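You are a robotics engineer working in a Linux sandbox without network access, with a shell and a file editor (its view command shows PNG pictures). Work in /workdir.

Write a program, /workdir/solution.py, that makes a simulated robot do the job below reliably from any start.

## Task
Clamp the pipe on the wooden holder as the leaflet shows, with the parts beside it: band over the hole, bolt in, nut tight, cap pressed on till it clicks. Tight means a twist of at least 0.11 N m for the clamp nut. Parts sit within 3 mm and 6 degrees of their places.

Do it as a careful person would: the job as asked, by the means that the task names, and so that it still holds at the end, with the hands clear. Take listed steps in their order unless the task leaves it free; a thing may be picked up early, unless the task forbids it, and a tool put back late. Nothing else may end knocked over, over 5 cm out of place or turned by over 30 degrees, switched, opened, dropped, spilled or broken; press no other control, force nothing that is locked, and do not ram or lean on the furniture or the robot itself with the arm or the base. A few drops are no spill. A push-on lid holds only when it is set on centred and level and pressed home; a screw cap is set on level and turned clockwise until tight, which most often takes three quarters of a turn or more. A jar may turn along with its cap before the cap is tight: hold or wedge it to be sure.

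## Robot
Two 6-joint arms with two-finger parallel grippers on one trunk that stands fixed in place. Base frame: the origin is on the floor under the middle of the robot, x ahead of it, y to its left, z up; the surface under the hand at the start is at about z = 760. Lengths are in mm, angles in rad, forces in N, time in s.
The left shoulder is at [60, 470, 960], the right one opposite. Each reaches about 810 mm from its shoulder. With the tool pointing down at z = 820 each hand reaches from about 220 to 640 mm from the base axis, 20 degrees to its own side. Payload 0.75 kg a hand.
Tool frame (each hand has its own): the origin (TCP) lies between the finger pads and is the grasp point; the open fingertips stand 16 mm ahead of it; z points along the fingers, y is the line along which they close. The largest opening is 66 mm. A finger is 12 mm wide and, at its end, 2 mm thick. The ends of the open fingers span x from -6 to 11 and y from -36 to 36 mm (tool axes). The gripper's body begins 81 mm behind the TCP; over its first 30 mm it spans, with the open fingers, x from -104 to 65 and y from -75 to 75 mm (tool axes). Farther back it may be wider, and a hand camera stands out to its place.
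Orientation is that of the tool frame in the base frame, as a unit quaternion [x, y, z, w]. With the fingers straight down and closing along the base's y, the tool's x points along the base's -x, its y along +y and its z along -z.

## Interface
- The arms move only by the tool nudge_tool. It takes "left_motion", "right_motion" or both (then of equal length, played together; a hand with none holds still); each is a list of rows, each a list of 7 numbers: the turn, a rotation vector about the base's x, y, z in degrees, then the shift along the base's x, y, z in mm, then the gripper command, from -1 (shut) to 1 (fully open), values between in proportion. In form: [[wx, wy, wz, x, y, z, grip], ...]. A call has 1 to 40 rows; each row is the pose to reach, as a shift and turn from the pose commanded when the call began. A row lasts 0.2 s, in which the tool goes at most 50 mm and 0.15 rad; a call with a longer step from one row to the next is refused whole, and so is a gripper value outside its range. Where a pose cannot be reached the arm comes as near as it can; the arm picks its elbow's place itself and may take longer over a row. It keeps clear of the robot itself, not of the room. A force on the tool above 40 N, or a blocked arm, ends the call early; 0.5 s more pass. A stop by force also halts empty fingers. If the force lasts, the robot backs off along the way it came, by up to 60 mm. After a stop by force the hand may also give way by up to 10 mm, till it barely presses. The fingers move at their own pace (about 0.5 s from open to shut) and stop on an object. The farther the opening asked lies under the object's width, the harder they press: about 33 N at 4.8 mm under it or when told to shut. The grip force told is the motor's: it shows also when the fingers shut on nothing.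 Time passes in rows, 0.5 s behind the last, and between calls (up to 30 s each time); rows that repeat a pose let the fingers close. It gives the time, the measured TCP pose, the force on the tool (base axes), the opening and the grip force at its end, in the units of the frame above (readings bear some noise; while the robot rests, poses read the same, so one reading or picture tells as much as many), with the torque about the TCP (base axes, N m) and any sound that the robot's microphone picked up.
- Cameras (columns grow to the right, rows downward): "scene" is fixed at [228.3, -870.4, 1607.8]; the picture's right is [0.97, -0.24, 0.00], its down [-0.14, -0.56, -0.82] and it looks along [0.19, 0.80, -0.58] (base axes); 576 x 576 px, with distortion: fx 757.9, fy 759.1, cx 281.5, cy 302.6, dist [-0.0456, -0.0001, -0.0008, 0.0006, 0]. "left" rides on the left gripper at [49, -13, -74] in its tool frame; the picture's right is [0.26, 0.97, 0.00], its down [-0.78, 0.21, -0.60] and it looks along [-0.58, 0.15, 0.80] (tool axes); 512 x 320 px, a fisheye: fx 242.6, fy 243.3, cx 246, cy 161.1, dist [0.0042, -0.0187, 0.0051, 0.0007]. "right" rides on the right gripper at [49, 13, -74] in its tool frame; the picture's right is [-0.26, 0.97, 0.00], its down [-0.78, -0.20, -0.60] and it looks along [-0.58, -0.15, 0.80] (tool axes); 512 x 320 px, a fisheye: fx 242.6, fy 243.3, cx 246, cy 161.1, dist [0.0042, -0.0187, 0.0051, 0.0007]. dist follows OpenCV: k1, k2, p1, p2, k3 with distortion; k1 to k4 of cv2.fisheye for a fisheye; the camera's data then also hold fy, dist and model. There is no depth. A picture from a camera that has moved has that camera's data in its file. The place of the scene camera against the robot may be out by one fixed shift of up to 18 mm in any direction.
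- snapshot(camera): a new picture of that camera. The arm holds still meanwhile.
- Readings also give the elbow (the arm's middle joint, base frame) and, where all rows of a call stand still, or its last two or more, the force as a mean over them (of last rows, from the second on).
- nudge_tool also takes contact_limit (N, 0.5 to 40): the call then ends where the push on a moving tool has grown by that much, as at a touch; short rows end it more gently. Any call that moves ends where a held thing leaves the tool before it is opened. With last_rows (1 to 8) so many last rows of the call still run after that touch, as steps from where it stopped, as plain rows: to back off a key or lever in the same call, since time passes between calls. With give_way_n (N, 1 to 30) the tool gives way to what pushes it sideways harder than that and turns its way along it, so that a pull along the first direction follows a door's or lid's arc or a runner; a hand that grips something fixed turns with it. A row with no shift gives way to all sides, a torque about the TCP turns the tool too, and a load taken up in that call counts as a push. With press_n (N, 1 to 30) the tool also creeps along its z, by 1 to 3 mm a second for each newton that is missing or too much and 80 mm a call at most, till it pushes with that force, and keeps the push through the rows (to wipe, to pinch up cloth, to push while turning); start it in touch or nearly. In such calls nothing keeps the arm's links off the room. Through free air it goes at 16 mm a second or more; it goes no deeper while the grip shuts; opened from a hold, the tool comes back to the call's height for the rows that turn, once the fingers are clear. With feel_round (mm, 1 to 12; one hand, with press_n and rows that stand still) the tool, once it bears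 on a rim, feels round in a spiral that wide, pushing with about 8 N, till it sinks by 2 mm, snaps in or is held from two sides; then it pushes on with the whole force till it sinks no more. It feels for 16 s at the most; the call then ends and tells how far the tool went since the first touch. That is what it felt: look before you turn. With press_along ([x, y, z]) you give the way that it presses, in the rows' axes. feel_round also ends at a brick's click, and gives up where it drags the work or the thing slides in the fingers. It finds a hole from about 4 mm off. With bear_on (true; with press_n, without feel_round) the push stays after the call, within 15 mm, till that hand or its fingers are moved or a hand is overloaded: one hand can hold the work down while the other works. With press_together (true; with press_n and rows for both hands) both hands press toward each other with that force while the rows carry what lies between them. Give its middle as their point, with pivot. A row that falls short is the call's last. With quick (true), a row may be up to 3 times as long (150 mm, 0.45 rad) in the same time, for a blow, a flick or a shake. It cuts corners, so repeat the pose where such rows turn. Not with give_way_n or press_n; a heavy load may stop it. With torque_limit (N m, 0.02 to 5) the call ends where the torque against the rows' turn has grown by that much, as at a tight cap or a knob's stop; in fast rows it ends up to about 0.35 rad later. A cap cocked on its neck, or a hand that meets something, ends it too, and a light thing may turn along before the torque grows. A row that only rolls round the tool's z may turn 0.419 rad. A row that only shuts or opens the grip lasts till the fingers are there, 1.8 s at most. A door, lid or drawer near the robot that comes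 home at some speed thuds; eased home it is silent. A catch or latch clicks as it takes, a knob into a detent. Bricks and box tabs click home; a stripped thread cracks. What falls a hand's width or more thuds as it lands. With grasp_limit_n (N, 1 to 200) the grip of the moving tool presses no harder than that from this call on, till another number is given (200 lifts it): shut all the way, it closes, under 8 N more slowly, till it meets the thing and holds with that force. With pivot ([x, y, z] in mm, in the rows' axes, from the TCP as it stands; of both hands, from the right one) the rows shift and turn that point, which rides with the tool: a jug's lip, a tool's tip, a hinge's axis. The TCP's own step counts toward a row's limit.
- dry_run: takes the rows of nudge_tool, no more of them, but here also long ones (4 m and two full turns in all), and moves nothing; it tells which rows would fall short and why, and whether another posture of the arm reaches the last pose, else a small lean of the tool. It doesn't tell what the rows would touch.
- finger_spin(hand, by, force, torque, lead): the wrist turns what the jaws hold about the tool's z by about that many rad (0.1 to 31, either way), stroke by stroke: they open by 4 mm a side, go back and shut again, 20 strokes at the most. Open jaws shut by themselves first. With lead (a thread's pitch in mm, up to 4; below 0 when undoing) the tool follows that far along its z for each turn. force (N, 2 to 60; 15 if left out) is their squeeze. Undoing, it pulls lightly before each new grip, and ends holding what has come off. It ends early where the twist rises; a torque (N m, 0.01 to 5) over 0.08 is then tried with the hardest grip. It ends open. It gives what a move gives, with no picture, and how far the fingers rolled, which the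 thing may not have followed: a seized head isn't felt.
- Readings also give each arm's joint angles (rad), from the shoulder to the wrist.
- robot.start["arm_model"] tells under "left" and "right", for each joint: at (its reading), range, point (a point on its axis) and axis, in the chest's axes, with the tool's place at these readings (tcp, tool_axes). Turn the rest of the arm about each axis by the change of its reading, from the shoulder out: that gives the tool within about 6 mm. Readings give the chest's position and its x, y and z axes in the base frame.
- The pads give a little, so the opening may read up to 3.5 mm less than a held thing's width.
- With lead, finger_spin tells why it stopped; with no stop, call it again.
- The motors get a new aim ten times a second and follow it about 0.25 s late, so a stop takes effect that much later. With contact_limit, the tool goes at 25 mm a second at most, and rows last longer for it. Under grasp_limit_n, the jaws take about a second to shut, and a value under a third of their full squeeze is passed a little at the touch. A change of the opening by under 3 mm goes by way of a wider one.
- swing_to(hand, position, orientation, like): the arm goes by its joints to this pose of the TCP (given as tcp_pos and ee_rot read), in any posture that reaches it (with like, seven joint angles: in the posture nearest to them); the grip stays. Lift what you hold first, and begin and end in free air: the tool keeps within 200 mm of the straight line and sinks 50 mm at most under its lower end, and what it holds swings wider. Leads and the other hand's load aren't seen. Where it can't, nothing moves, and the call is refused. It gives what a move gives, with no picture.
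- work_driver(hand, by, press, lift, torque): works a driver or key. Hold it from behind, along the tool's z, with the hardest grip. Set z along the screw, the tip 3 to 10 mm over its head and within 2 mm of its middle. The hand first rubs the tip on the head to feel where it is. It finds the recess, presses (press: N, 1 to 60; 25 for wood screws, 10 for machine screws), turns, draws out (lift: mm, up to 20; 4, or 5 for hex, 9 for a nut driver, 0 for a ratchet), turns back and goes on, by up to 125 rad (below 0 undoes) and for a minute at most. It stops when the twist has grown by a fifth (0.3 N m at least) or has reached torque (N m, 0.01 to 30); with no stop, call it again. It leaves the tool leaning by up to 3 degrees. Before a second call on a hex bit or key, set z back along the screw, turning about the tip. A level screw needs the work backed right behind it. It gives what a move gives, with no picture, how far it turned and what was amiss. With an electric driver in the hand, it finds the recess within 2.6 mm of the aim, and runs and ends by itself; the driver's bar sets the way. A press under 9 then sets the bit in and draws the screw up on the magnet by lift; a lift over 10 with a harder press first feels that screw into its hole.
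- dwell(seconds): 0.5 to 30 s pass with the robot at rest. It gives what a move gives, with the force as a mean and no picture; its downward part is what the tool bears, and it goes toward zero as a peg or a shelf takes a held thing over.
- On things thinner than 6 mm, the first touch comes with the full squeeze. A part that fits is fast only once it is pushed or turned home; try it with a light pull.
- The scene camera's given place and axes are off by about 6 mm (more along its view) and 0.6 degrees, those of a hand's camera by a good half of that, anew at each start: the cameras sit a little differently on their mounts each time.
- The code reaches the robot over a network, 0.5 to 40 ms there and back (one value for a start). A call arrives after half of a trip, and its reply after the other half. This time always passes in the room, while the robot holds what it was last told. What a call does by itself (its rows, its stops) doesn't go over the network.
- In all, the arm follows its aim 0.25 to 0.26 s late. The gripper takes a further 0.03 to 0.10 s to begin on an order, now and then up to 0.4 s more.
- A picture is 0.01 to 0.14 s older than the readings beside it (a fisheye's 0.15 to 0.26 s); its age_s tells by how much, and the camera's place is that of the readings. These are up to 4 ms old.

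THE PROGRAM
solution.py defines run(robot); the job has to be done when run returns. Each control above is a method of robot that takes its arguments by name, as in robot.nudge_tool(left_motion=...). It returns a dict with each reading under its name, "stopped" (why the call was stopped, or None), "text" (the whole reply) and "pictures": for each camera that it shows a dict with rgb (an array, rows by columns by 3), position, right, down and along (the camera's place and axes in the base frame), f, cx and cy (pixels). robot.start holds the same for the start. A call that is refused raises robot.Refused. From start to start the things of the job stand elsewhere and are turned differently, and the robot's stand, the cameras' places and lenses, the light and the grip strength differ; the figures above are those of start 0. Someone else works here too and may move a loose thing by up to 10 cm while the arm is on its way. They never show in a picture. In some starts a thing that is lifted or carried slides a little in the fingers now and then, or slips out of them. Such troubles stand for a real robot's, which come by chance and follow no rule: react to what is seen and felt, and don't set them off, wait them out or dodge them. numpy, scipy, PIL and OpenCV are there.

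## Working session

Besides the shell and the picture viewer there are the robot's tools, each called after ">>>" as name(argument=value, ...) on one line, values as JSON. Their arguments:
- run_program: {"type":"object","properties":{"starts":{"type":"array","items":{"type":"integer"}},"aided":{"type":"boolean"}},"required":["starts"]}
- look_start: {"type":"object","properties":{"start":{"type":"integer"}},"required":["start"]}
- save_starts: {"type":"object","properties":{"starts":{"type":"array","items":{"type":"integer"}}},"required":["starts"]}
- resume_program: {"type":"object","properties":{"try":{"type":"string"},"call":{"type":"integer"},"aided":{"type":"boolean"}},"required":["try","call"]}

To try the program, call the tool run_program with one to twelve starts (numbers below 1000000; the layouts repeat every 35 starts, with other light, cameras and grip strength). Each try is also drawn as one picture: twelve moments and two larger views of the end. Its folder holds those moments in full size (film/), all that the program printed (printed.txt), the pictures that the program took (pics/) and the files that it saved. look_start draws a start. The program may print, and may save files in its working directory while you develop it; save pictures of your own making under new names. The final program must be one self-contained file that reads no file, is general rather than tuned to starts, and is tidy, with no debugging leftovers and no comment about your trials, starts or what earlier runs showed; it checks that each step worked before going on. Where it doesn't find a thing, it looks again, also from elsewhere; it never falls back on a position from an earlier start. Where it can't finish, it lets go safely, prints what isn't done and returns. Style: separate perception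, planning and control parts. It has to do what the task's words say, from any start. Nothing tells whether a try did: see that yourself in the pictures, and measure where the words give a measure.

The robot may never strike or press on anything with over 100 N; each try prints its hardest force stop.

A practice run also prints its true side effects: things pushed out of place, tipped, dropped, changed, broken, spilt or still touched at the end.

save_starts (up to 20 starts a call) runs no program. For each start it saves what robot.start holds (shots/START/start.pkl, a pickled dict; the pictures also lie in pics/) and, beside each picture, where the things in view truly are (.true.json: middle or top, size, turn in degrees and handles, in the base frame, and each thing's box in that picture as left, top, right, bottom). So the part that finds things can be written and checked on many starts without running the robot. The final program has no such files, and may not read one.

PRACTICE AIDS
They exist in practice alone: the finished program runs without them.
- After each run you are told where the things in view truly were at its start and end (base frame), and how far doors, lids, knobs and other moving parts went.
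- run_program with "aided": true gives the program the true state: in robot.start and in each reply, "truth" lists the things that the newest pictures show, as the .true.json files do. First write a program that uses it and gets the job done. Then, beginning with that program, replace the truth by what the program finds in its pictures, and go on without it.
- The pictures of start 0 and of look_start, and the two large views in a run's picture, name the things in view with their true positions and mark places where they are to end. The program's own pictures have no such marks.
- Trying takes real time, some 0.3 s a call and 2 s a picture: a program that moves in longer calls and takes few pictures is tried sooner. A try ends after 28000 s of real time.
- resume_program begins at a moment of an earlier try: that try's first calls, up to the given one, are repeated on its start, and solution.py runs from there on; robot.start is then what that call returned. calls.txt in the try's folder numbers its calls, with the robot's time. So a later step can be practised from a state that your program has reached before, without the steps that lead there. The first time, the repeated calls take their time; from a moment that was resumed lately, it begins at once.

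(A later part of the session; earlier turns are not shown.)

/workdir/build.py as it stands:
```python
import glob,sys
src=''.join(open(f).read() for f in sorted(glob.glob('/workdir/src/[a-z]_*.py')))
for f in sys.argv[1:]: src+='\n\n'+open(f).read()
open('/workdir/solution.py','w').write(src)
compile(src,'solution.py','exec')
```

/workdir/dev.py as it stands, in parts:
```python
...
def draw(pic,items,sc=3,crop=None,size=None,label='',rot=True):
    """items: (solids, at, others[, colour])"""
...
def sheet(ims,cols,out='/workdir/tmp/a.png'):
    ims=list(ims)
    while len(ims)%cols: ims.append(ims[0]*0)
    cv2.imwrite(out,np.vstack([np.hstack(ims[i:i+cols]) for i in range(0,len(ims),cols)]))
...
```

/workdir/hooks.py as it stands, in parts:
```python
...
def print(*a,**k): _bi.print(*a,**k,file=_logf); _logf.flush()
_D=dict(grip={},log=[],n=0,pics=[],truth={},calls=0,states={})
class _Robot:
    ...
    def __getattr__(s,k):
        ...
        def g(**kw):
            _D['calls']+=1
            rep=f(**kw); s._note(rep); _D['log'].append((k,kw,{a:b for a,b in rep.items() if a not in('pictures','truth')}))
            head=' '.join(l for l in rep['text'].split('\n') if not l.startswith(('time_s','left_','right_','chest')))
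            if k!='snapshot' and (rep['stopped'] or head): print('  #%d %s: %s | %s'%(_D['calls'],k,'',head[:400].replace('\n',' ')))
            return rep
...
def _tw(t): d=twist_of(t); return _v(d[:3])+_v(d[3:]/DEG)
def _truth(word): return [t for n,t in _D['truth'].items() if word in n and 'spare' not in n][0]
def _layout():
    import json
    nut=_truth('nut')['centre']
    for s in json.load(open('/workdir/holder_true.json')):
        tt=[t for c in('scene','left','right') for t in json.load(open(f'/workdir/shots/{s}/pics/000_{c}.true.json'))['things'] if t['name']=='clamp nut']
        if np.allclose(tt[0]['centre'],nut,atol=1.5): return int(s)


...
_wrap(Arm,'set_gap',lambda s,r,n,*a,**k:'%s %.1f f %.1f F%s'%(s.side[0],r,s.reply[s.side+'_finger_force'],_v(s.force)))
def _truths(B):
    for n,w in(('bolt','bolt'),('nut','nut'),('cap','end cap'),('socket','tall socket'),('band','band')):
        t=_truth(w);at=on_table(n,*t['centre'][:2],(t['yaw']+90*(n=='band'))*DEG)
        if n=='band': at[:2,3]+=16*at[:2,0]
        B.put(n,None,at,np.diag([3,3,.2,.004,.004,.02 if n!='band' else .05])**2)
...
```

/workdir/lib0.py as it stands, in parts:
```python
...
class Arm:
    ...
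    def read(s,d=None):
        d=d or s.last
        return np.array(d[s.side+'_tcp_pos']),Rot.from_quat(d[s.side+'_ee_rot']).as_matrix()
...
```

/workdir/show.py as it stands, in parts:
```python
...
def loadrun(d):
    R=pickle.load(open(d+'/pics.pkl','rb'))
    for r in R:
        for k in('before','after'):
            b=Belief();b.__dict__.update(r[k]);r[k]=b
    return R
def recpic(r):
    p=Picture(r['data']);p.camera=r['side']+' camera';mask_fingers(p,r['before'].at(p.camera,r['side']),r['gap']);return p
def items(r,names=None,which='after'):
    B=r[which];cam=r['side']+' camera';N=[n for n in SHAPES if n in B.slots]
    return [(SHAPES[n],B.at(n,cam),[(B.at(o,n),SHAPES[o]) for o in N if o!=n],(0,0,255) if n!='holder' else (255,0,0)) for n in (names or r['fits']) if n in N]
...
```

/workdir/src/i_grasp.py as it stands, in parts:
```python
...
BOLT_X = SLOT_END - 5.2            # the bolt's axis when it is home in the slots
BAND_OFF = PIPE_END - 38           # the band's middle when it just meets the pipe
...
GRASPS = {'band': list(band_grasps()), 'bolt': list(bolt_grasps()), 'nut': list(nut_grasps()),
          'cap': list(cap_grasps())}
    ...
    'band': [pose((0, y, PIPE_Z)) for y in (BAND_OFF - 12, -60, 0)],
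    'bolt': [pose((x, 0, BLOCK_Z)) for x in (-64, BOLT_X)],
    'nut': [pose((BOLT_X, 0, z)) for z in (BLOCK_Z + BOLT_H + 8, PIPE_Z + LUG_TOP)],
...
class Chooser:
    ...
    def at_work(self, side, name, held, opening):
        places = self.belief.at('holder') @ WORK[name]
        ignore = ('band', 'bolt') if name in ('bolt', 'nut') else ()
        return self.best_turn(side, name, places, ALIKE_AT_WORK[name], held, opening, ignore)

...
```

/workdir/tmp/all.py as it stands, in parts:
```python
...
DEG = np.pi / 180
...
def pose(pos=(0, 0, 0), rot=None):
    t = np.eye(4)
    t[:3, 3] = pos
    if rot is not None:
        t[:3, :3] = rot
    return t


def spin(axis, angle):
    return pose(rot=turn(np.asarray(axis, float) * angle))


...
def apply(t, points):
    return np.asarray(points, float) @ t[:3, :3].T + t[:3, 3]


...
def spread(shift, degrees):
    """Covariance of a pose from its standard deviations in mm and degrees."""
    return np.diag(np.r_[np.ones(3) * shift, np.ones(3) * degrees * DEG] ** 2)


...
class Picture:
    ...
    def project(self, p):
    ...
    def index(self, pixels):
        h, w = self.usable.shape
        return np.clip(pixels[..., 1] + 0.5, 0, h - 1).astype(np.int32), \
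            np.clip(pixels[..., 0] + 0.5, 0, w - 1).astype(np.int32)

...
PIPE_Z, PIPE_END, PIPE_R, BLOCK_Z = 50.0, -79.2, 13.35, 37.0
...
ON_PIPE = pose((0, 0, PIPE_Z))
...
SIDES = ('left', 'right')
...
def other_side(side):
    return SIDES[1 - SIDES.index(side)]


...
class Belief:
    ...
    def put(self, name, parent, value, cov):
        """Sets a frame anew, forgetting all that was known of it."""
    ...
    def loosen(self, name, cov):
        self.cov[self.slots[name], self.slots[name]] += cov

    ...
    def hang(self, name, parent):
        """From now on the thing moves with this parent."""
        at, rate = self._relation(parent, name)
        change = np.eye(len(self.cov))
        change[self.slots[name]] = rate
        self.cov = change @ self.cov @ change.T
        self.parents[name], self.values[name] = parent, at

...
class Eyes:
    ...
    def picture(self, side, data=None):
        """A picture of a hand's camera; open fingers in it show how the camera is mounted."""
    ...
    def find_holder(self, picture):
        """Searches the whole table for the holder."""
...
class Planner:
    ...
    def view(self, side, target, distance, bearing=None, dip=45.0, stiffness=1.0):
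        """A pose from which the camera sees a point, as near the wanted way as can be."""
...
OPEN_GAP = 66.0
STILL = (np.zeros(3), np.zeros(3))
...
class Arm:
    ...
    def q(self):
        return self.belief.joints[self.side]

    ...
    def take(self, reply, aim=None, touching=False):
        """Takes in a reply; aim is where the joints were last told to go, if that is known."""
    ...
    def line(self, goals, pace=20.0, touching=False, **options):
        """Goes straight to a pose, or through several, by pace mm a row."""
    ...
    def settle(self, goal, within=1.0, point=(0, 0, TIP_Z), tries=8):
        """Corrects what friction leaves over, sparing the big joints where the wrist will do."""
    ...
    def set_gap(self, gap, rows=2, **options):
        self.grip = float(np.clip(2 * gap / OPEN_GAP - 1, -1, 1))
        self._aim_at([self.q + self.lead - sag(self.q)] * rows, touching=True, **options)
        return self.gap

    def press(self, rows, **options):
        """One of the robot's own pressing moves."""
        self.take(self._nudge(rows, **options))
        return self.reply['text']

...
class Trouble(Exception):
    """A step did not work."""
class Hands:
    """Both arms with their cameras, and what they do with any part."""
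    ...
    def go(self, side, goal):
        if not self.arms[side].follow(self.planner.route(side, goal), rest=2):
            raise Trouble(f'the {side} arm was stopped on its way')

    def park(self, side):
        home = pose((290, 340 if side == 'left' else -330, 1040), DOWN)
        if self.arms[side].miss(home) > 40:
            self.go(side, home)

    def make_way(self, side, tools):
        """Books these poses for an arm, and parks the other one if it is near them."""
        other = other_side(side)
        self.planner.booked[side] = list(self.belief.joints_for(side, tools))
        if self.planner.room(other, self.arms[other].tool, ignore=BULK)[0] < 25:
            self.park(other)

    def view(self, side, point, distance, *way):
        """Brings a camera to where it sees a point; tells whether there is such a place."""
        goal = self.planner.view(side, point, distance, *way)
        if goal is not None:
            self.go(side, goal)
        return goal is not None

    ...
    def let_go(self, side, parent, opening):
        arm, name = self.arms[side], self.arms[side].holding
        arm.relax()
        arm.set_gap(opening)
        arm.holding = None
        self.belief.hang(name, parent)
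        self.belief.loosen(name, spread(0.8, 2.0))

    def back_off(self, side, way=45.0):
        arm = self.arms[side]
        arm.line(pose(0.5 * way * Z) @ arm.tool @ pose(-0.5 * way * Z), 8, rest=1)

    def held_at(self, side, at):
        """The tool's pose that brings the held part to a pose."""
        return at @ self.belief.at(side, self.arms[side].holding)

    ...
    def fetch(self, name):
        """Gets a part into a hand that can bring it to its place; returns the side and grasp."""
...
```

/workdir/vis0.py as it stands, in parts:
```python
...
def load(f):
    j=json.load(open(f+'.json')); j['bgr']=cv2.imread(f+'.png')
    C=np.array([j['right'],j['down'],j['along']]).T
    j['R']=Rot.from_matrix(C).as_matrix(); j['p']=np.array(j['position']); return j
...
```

```bash
cd /workdir && export OMP_NUM_THREADS=1 && grep -v "joints allow\|stops so far" runs/016_start33/log.txt | tail -42 | grep -v holder | cut -c1-260; python3 - <<'E'
from show import *
R=loadrun('runs/016_start33');print([(r['no'],r['side'][0]) for r in R][-14:])
E
RAW=1 SC=8 COLS=4 python3 show.py runs/016_start33 100-125 "holder:(-48,0,45)"
```

```text
  #93 l band ok 0.36 n242 d 0.2 0.4 H (-0.0 -0.3 49.4)(-0.8 -5.5 -0.2) sd(0.2 0.2 0.2 0.3 0.3 0.2)
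  #93 l bolt NO 0.24 n82 d 0.0 0.0 H (-60.4 -0.4 40.9)(-0.2 0.6 -179.9) sd(0.6 0.6 1.1 1.1 0.8 1.9) slip (0.1 -0.1 0.7)(-0.6 2.6 -0.3)
  #94 r band ok 0.41 n38 d 0.0 0.0 H (0.0 -0.3 49.5)(-0.8 -5.5 -0.2) sd(0.2 0.2 0.2 0.2 0.3 0.2)
  #94 r bolt ok 0.43 n52 d 0.3 0.2 H (-59.9 -0.5 43.5)(0.2 -0.6 179.8) sd(0.3 0.3 0.9 1.0 0.7 1.8) slip (0.0 -0.1 0.5)(-0.6 2.5 -0.4)
  #102 settle r True n8 q2 0.90 (0.1 -0.6 -1.0)(0.2 0.3 0.0) F(4.3 5.5 0.9)
  #103 line r (0.3 1.1 3.8)(0.4 -0.4 0.3) F(-5.9 -6.3 7.5)
  #104 l band ok 0.29 n233 d 0.2 2.6 H (-0.0 -0.3 49.3)(-0.9 -3.0 -0.2) sd(0.2 0.5 0.2 0.2 0.4 0.2)
  #104 l bolt ok 0.28 n84 d 0.8 0.8 H (-57.5 1.0 39.5)(0.6 2.0 -179.7) sd(0.4 0.7 0.4 1.7 1.4 2.6) slip (-0.0 -0.1 1.0)(-1.4 2.5 -0.4)
  #105 line r (-1.6 2.9 4.5)(0.5 -0.0 0.2) F(-12.2 -11.9 7.4)
  #106 l band ok 0.29 n218 d 0.1 0.6 H (-0.1 -0.4 49.2)(-1.0 -2.7 -0.2) sd(0.2 0.6 0.2 0.2 0.4 0.2)
  #106 l bolt ok 0.26 n83 d 0.4 2.9 H (-54.9 2.7 39.6)(-2.8 3.9 -179.6) sd(0.5 0.9 0.4 1.9 1.5 3.3) slip (0.2 -0.0 1.0)(-3.4 0.7 -0.2)
  #107 line r (-3.7 3.2 4.4)(0.2 0.1 0.2) F(-12.0 -13.3 8.3)
  #108 l band ok 0.29 n210 d 0.2 0.8 H (-0.1 -0.4 49.0)(-1.1 -2.1 -0.2) sd(0.1 0.6 0.1 0.2 0.4 0.2)
  #108 l bolt ok 0.25 n82 d 0.8 1.4 H (-53.1 2.4 39.8)(-2.1 -0.2 -179.6) sd(0.6 1.0 0.4 2.1 1.7 3.7) slip (0.4 0.3 1.2)(-3.0 -0.5 0.0)
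  #109 line r (-4.2 3.0 4.6)(0.1 0.4 0.1) F(5.4 7.9 7.0)
  #110 l band ok 0.27 n198 d 0.2 0.5 H (-0.1 -0.3 48.9)(-1.1 -1.7 -0.1) sd(0.1 0.7 0.1 0.2 0.4 0.2)
  #110 l bolt NO 0.24 n81 d 0.0 0.0 H (-49.6 2.7 39.4)(-0.5 0.1 -179.8) sd(0.8 1.2 0.7 2.9 2.6 4.2) slip (0.4 0.3 1.1)(-3.0 -0.4 0.0)
  #111 line r (-0.1 1.8 1.9)(0.4 -0.0 -0.1) F(-10.6 -10.5 4.6)
  #112 l band ok 0.25 n211 d 0.4 0.5 H (-0.2 -0.1 48.8)(-1.2 -1.3 -0.1) sd(0.1 0.6 0.1 0.2 0.4 0.2)
  #112 l bolt NO 0.22 n65 d 0.0 0.0 H (-40.2 1.7 36.7)(-0.2 -0.5 179.9) sd(1.0 1.3 0.9 3.5 3.3 4.7) slip (0.5 0.4 1.0)(-2.9 -0.3 0.1)
  #113 line r (-2.0 1.9 0.5)(0.1 0.1 -0.1) F(-11.5 -11.7 3.7)
  #114 l band NO 0.25 n208 d 0.0 0.0 H (-0.2 -0.2 48.7)(-1.2 -1.4 -0.1) sd(0.1 0.8 0.1 0.2 2.0 0.2)
  #114 l bolt NO 0.19 n63 d 0.0 0.0 H (-37.2 1.9 35.3)(-0.0 -0.1 180.0) sd(1.1 1.4 1.1 4.0 3.8 5.1) slip (0.5 0.4 0.9)(-2.9 -0.3 0.1)
  #115 line r (-3.3 2.2 -1.6)(-0.2 0.2 0.1) F(-12.1 -12.8 2.5)
  #116 l band NO 0.24 n206 d 0.0 0.0 H (-0.2 -0.2 48.7)(-1.2 -1.4 -0.1) sd(0.1 1.0 0.1 0.2 2.8 0.2)
  #116 l bolt ok 0.29 n59 d 1.7 4.9 H (-32.6 1.9 34.9)(-3.3 -6.4 179.3) sd(0.8 1.4 0.5 3.2 1.9 5.2) slip (-0.2 0.4 1.9)(-7.2 2.0 -0.6)
  #118 set_gap r 25.9 f 0.0 F(1.2 2.0 0.5)
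  #120 r band ok 0.45 n141 d 2.0 5.4 H (-0.2 1.7 48.7)(-1.2 -6.8 0.0) sd(0.1 0.3 0.1 0.2 1.0 0.2)
  #120 r bolt ok 0.34 n76 d 2.2 11.7 H (-32.2 -0.3 35.8)(-11.9 9.1 178.7) sd(0.4 0.4 0.9 0.8 1.2 3.3)
  #121 l band NO 0.22 n205 d 0.0 0.0 H (-0.1 1.7 48.7)(-1.2 -6.8 0.0) sd(0.1 0.3 0.1 0.2 1.0 0.2)
  #121 l bolt NO 0.17 n81 d 0.0 0.0 H (-32.2 -0.3 35.8)(-11.9 9.1 178.7) sd(0.4 0.4 0.9 0.8 1.2 3.3)
{'name': 'short carriage bolt', 'centre': [424.0, -38.0, 812.0], 'size': [20.0, 20.0, 30.0], 'yaw': -159.0, 'tilt': 59, 'foot_top_z': [794.0, 830.0]} {'name': 'steel band clamp', 'centre': [450.0, -38.0, 808.0], 'size': [76.0, 64.0, 32.0], 'yaw': -90.0, 'tilt'
[(76, 'r'), (84, 'r'), (86, 'r'), (93, 'l'), (94, 'r'), (104, 'l'), (106, 'l'), (108, 'l'), (110, 'l'), (112, 'l'), (114, 'l'), (116, 'l'), (120, 'r'), (121, 'l')]
```

View /workdir/tmp/a.png

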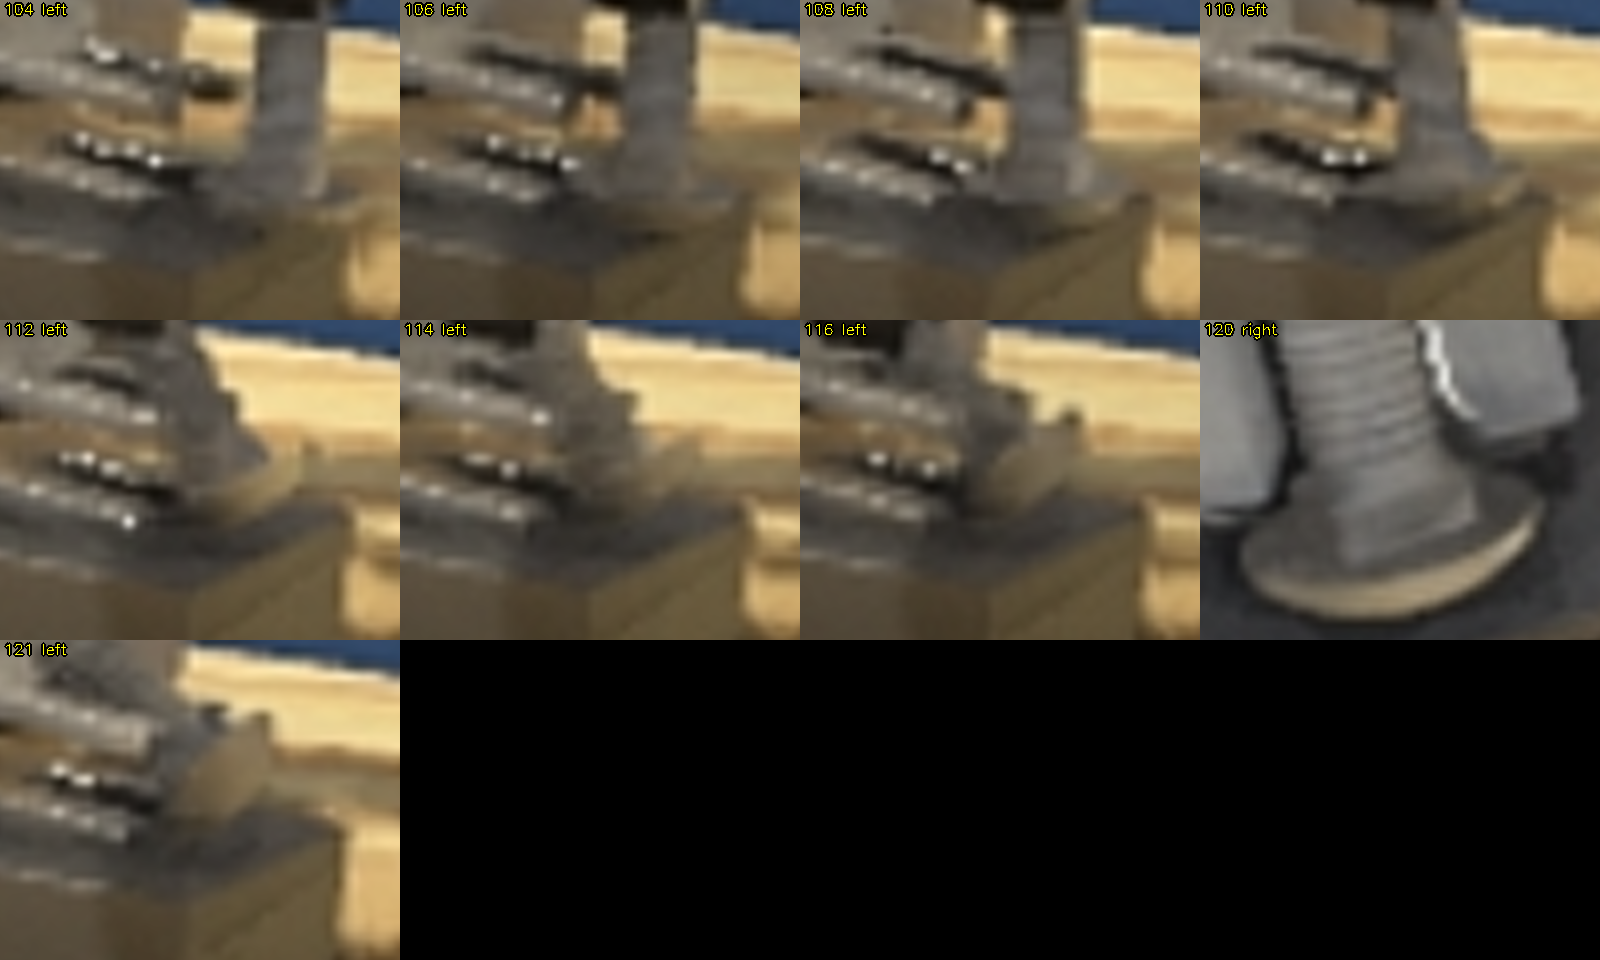

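```bash
cd /workdir && export OMP_NUM_THREADS=1
cat > tmp/c2.py <<'E'
import sys;sys.path.insert(0,'/workdir')
from show import *
ims=[]
for d in sorted(glob.glob('runs/016*')):
    R=loadrun(d);k=0
    for r in R:
        if 'bolt' not in r['fits']: continue
        at=r['after'].at('bolt',r['side']+' camera');dist=np.linalg.norm(at[:3,3])
        if dist<160 and k<6 and r['fits']['bolt']['support']>.25:
            p=recpic(r);k+=1;ims.append(draw(p,[],4*dist/110,p.project(apply(at,(0,0,10))),(260,300),'%s %d %.0f'%(d[14:],r['no'],dist)))
sheet(ims,6)
E
python3 tmp/c2.py
```

```text
(no output)
```

View /workdir/tmp/a.png

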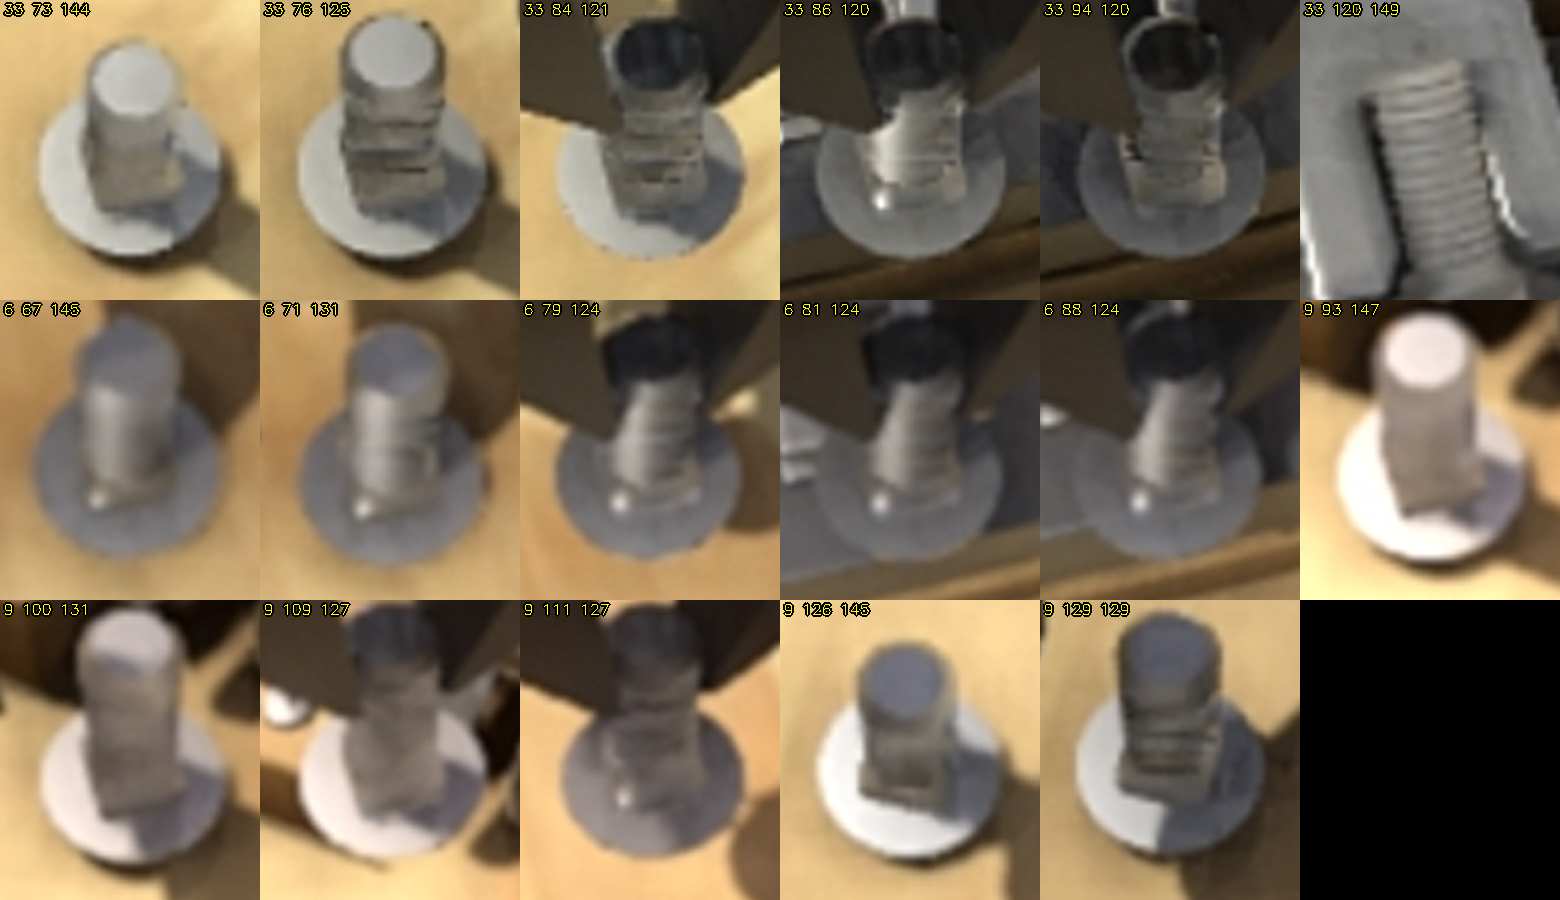

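```bash
cd /workdir && export OMP_NUM_THREADS=1 && python3 - <<'E'
s=open('hooks.py').read()
s=s.replace("""if not l.startswith(('time_s','left_','right_','chest')))""","""if not l.startswith(('time_s','left_','right_','chest')) and 'joints allow a turn' not in l and 'stops so far' not in l)""")
s=s.replace("""def _truth(word): return [t for n,t in _D['truth'].items() if word in n and 'spare' not in n][0]""",
"""_NAMES=dict(band='steel band clamp',bolt='short carriage bolt',nut='clamp nut',cap='white end cap',socket='tall socket',leaflet='clamp leaflet')
def _truth(word): return _D['truth'][_NAMES[word]]
def _tt(*names): print('TRUTH',*['%s %s yaw %s tilt %s;'%(n,_truth(n)['centre'],_truth(n)['yaw'],_truth(n)['tilt']) for n in names if _NAMES[n] in _D['truth']])""")
s=s.replace("""def _truths(B):
    for n,w in(('bolt','bolt'),('nut','nut'),('cap','end cap'),('socket','tall socket'),('band','band')):
        t=_truth(w);""","""def _truths(B,names=('bolt','nut','cap','socket','band')):
    for n in names:
        t=_truth(n);""")
open('hooks.py','w').write(s)
s=open('src/i_grasp.py').read()
s=s.replace("""    'bolt': [pose((x, 0, BLOCK_Z)) for x in (-64, BOLT_X)],""","""    'bolt': [pose(p) for p in ((-64, -40, 45), (-45, -40, 41), (-40, 28, 42), (BOLT_X, 0, 38))],""")
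open('src/i_grasp.py','w').write(s)
E
python3 - <<'E'
import pickle
L=pickle.load(open('/workdir/runs/016_start6/calls.pkl','rb'))
print(L[3][2]['text'])
E
cat > x7.py <<'E'
def _prelude(robot):
    H=Hands(robot);B,A,E,P,C=H.belief,H.arms,H.eyes,H.planner,H.chooser
    lay=_layout();print('layout',lay)
    print(E.find_holder(E.picture('left',robot.start['pictures']['left'])),B.at('holder')[:3,3])
    _truths(B)
    at=lambda *p:apply(B.at('holder'),p)
    H.park('left')
    for br,dip in((20,50),(60,40)):
        H.view('right',at(-20,-20,40),200,br,dip);E.look('right','holder')
    H.park('right')
    for br,dip in((-10,50),(-60,40)):
        H.view('left',at(-20,-20,40),200,br,dip);E.look('left','holder')
    return H,lay,at
def _fetch(H,name):
    for k in range(3):
        H.robot.snapshot(camera='scene');_truths(H.belief,[name])
        try: return H.fetch(name)
        except Trouble as e:
            print('TROUBLE',e)
            for s in SIDES:
                if H.arms[s].holding: raise
                H.arms[s].set_gap(50);H.arms[s].line(pose(40*Z)@H.arms[s].tool);H.park(s)
    raise Trouble('fetch')
def _band(H,at):
    B,A,E,P,C=H.belief,H.arms,H.eyes,H.planner,H.chooser
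    side,g=_fetch(H,'band');arm=A[side];o=other_side(side);print('BAND',side,GRASPS['band'].index(g))
    def aim(y,z=0,nose=0,roll=0): return H.held_at(side,B.at('holder')@pose((0,y+38,PIPE_Z+z))@spin(X,-nose*DEG)@pose(-38*Y)@spin(Y,roll*DEG))
    H.make_way(side,[aim(BAND_OFF-12,0,13),aim(-60),aim(0)])
    H.go(side,aim(BAND_OFF-16,2,13));B.loosen('band',spread(.3,1));E.look(side,'holder','band')
    tip=lambda:apply(B.at('band',side),(0,38,0))
    H.view(o,at(0,PIPE_END+10,PIPE_Z),190,-45 if o=='left' else 30,30);E.look(o,'holder','band')
    for k in range(3):
        arm.line(aim(BAND_OFF-8,1.5,13),4)
        arm.settle(aim(BAND_OFF-7,1.5,13),1,tip());E.look(o,'holder','band');E.look(side,'holder','band')
        arm.settle(aim(BAND_OFF-6,1.5,13),0.8,tip())
        arm.line([aim(BAND_OFF+2,1.5,13),aim(BAND_OFF+5,-2,12),aim(BAND_OFF+9,-1.5,4),aim(BAND_OFF+16,-0.5,0)],2,touching=True,rest=1);B.loosen('band',spread(.5,1.5));E.look(o,'holder','band')
        if B.at('band','holder')[1,3]>BAND_OFF+10: break
        arm.line(aim(BAND_OFF-8,1.5,13),4,touching=True)
    else: raise Trouble('entry')
    arm.line(aim(-50,-.5,0,2),5,touching=True,rest=1);B.loosen('band',spread(.5,1));E.look(o,'holder','band')
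    y=0
    for k in range(4):
        arm.line(aim(y,-.5),5,touching=True,rest=2);B.loosen('band',spread(.3,.5));E.look(o,'holder','band')
        if k==0: E.look(side,'holder','band')
        e=B.at('band','holder')[1,3]
        if abs(e)<1: break
        y-=e*0.8
    H.let_go(side,'holder',44);_onpipe(B,B.at('band','holder')[1,3],.5,-5.4,.5)
    H.back_off(side);E.look(side,'holder','band');E.look(o,'holder','band');_tt('band')
    P.booked[side]=[]
def _onpipe(B,y,sy,roll,sr): B.put('band','holder',pose((0,y,49.3))@spin(Y,roll*DEG),spread([.15,sy,.15],[.2,sr,.3]))
def _bolt(H,at,lay):
    B,A,E,P,C=H.belief,H.arms,H.eyes,H.planner,H.chooser
    side,g=_fetch(H,'bolt');arm=A[side];o=other_side(side);print('BOLT',side,GRASPS['bolt'].index(g));_tt('bolt')
    al=C.at_work(side,'bolt',B.at(side,'bolt'),g.opening)[1]
    def aim(x,y,z): return H.held_at(side,B.at('holder')@pose((x,y,z))@al)
    tip=lambda:B.at('bolt',side)[:3,3]
    by=lambda:B.at('band','holder')[1,3]
    def look():
        B.loosen('bolt',spread(.2,1));E.look(side,'holder','bolt','band');E.look(o,'holder','band','bolt')
    H.make_way(side,[aim(-60,-40,31),aim(-40,28,42)])
    H.go(side,aim(-41,28,70));E.look(side,'holder','band','bolt')
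    H.view(o,at(-45,-20,45),170,-40 if o=='left' else 60,20,2);look()
    arm.line(aim(-41,by()+28,45),5);arm.settle(aim(-41,by()+28,43),1.5,tip())
    arm.line(aim(-41,-13,43),4,rest=2)
    for k in range(4):
        _onpipe(B,B.at('bolt','holder')[1,3]-19.4,2,-5.4,1);look()
        if by()<-36.3: break
        arm.line(aim(-41,B.at('bolt','holder')[1,3]-37.5-by(),43),1.5,rest=1)
    y=by()
    arm.line([aim(-43,y+27,43),aim(-64,y+27,44),aim(-64,-40,44)],6,rest=1);look()
    arm.line(aim(-63,-40,32),4);arm.settle(aim(-60,-40,31),1,tip());look()
    y=min(-39.5,by()-.5)
    arm.settle(aim(-56,y,31),.8,tip());look()
    arm.line(aim(-50,y,31),1.5,rest=1);B.loosen('band',spread([0,1,0],0));look()
    arm.line([aim(-49,y,34),aim(-48,by(),40)],1.5,rest=1);_onpipe(B,by(),1,0,4);look();_tt('band','bolt')
    arm.line(aim(-42,by(),41),1.5,rest=1);_onpipe(B,by(),1,2,3);look();_tt('band','bolt')
    arm.line(aim(-42,-3,41),3,rest=1);_onpipe(B,-3,2,2,3);look()
    for k in range(3):
        if abs(by())<.8: break
        arm.line(aim(-42,B.at('bolt','holder')[1,3]-by(),40.5),1,rest=1);_onpipe(B,0,1,2,2);look()
    _tt('band','bolt')
    arm.line(aim(-32.6,by(),39),1.5,rest=2);B.loosen('band',spread([0,.5,0],[0,2,0]));look()
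    arm.line(aim(-31,by(),37),1,touching=True,rest=2);B.loosen('band',spread([0,.5,0],[0,2,0]));look();_tt('band','bolt')
    H.let_go(side,'holder',26);arm.line(pose(30*Z)@arm.tool,6,rest=1);look();_tt('band','bolt')
    P.booked[side]=[]
def _nut(H,at,lay):
    B,A,E,P,C=H.belief,H.arms,H.eyes,H.planner,H.chooser
    side,g=_fetch(H,'nut');arm=A[side];o=other_side(side);print('NUT',side,GRASPS['nut'].index(g),_tw(B.at('nut',side)));_tt('nut')
    al=C.at_work(side,'nut',B.at(side,'nut'),g.opening)[1]
    def aim(z): return H.held_at(side,B.at('holder')@pose((*apply(B.at('bolt','holder'),(0,0,30))[:2],68+z))@al)
    tip=lambda:B.at('nut',side)[:3,3]
    def look():
        E.look(side,'holder','band','nut','bolt');E.look(o,'holder','band','bolt','nut')
    H.make_way(side,[aim(0)]);H.go(side,aim(25));E.look(side,'holder','band','nut','bolt')
    H.view(o,at(-33,0,62),170,-40 if o=='left' else 60,20,2);look()
    arm.line(aim(9),4);arm.settle(aim(7),1,tip());look()
    arm.settle(aim(3),.5,tip());look()
    arm.line(aim(-4),1.5,touching=True,rest=2);look();_tt('nut','bolt')
    H.let=arm.holding;arm.holding=None;B.hang('nut','holder')
    for k in range(8):
        r=H.robot.finger_spin(hand=side,by=6.3 if k<2 else 12.6,force=15,torque=0.25,lead=1.59);arm.take(r);print('  tool',_tw(B.at(side,'holder')),'gap',arm.gap,'q5 %.2f'%arm.q[5])
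        arm.grip=2*arm.gap/OPEN_GAP-1
        E.look(o,'holder','band');E.picture(side);_tt('nut','bolt','band')
        if 'twist' in r['text'] and 'no stop' not in r['text'] and k>1 and _truth('nut')['centre'][2]<822: break
    arm.line(pose(30*Z)@arm.tool,6,rest=1);E.look(side,'holder','band');_tt('nut','bolt','band')
    P.booked[side]=[]
def _cap(H,at,lay):
    B,A,E,P,C=H.belief,H.arms,H.eyes,H.planner,H.chooser
    side,g=_fetch(H,'cap');arm=A[side];o=other_side(side);print('CAP',side,GRASPS['cap'].index(g));_tt('cap')
    al=C.at_work(side,'cap',B.at(side,'cap'),g.opening)[1]
    def aim(y,z=0,nose=0): return H.held_at(side,B.at('holder')@pose((0,PIPE_END+y,z))@ON_PIPE@spin(X,(90-nose)*DEG)@al)
    tip=lambda:B.at('cap',side)[:3,3]
    def look():
        B.loosen('cap',spread(.3,1));E.look(side,'holder','cap');E.look(o,'holder','cap')
    H.make_way(side,[aim(-12),aim(22)]);H.go(side,aim(-18));E.look(side,'holder','cap')
    H.view(o,at(0,PIPE_END,PIPE_Z),190,-45 if o=='left' else 30,30);look()
    arm.settle(aim(-5),1,tip());look();arm.settle(aim(-3),.6,tip());look()
    for y in(6,14,22,30,38):
        ok=arm.line(aim(y),2,touching=True,rest=2);look();_tt('cap')
        if not ok or 'click' in arm.reply['text']: break
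    else:
        arm.press([STILL]*10,press_n=25,press_along=list(map(float,B.at('holder')[:3,1])));look();_tt('cap')
    H.let_go(side,'holder',50);arm.line(pose((0,-35,10))@arm.tool,8,rest=1);look();_tt('cap')
def _run(robot):
    H,lay,at=_prelude(robot)
    try:
        _band(H,at);_bolt(H,at,lay);_nut(H,at,lay)
    except Trouble as e: print('TROUBLE',e)
    try:
        for s in SIDES:
            if H.arms[s].holding: return
        _cap(H,at,lay)
    except Trouble as e: print('TROUBLE',e)
E
python3 build.py hooks.py x7.py
```

```text
taken
```

>>> run_program(starts=[6,33,32], aided=true)

```text
start 6: the program ran to its end; ended at 294 s after 216 calls; force stops 1, the hardest at 40 N; side effects: none; picture: runs/017_start6/film.png
truly, at the start (base frame, mm): steel band clamp middle [569.0, -204.0, 773.0], turned -89.0 degrees; short carriage bolt middle [396.0, -206.0, 775.0], turned 85.0 degrees; clamp nut middle [393.0, 32.0, 764.0], turned -132.0 degrees; white end cap middle [474.0, -239.0, 773.0], turned 20.0 degrees; tall socket middle [356.0, -14.0, 792.0], turned -106.0 degrees; clamp leaflet middle [614.0, 88.0, 854.0], turned -81.0 degrees
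truly, at the end (base frame, mm): steel band clamp middle [450.0, -39.0, 810.0], turned -90.0 degrees; short carriage bolt middle [432.0, -39.0, 813.0], turned 91.0 degrees; clamp nut middle [393.0, 32.0, 764.0], turned -132.0 degrees; white end cap middle [466.0, -114.0, 810.0], turned -180.0 degrees; tall socket middle [356.0, -14.0, 792.0], turned -106.0 degrees; clamp leaflet middle [614.0, 88.0, 854.0], turned -81.0 degrees; green water hose middle [834.0, -318.0, 785.0]
truly, parts that move: spare repair clamp sprung half turns from 0 (shut) to 60 (open) degrees: 16.4 at the start, 16.4 to 16.4 on the way, 16.4 at the end; blue bleed cock turns from 0 (shut) to 90 (open) degrees: 0 at the start, 0 to 0 on the way, 0 at the end; red supply valve lever turns from 0 (shut) to 90 (open) degrees: 0 at the start, 0 to 0 on the way, 0 at the end; gauge needle turns from 0 (shut) to 270 (open) degrees: -0 at the start, -0 to -0 on the way, -0 at the end; hose connector release collar slides from 0 (shut) to 4 (open) mm: -0 at the start, -0 to -0 on the way, -0 at the end

start 33: the program ran to its end; ended at 441 s after 281 calls; force stops 1, the hardest at 40 N; side effects: none; picture: runs/017_start33/film.png
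truly, at the start (base frame, mm): steel band clamp middle [564.0, -147.0, 773.0], turned -58.0 degrees; short carriage bolt middle [337.0, -142.0, 775.0], turned -116.0 degrees; clamp nut middle [311.0, 28.0, 764.0], turned -8.0 degrees; white end cap middle [400.0, -256.0, 773.0], turned 68.0 degrees; tall socket middle [344.0, -62.0, 792.0], turned -68.0 degrees; clamp leaflet middle [604.0, 87.0, 854.0], turned -83.0 degrees
truly, at the end (base frame, mm): steel band clamp middle [450.0, -25.0, 810.0], turned -90.0 degrees; short carriage bolt middle [431.0, -25.0, 813.0], turned -179.0 degrees; clamp nut middle [432.0, -25.0, 830.0], turned -152.0 degrees; white end cap middle [466.0, -114.0, 810.0], turned 180.0 degrees; tall socket middle [344.0, -62.0, 792.0], turned -68.0 degrees; clamp leaflet middle [604.0, 87.0, 854.0], turned -83.0 degrees; green water hose middle [834.0, -318.0, 785.0]
truly, parts that move: spare repair clamp sprung half turns from 0 (shut) to 60 (open) degrees: 16.4 at the start, 16.4 to 16.4 on the way, 16.4 at the end; red supply valve lever turns from 0 (shut) to 90 (open) degrees: 0 at the start, 0 to 0 on the way, 0 at the end; blue bleed cock turns from 0 (shut) to 90 (open) degrees: 0 at the start, 0 to 0 on the way, 0 at the end; hose connector release collar slides from 0 (shut) to 4 (open) mm: -0 at the start, -0 to -0 on the way, -0 at the end; gauge needle turns from 0 (shut) to 270 (open) degrees: -0 at the start, -0 to -0 on the way, -0 at the end

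start 32: the program ran to its end; ended at 60 s after 33 calls; force stops 0; side effects: none; picture: runs/017_start32/film.png
truly, at the start (base frame, mm): steel band clamp middle [532.0, -90.0, 773.0], turned -105.0 degrees; short carriage bolt middle [365.0, 85.0, 775.0], turned -89.0 degrees; clamp nut middle [384.0, 37.0, 764.0], turned -72.0 degrees; white end cap middle [420.0, -80.0, 773.0], turned -73.0 degrees; tall socket middle [388.0, 141.0, 792.0], turned -72.0 degrees; clamp leaflet middle [632.0, 165.0, 854.0], turned -113.0 degrees
truly, at the end (base frame, mm): steel band clamp middle [528.0, -94.0, 773.0], turned -100.0 degrees; short carriage bolt middle [365.0, 85.0, 775.0], turned -89.0 degrees; clamp nut middle [384.0, 37.0, 764.0], turned -72.0 degrees; white end cap middle [420.0, -80.0, 773.0], turned -73.0 degrees; clamp leaflet middle [632.0, 165.0, 854.0], turned -113.0 degrees; tall socket middle [388.0, 141.0, 792.0], turned -72.0 degrees; green water hose middle [834.0, -168.0, 785.0]; blue bleed cock middle [949.0, -80.0, 885.0], turned to 0.0 degrees (shut 0.0, open 90.0)
truly, parts that move: spare repair clamp sprung half turns from 0 (shut) to 60 (open) degrees: 16.4 at the start, 16.4 to 16.4 on the way, 16.4 at the end; blue bleed cock turns from 0 (shut) to 90 (open) degrees: 0 at the start, 0 to 0 on the way, 0 at the end
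```

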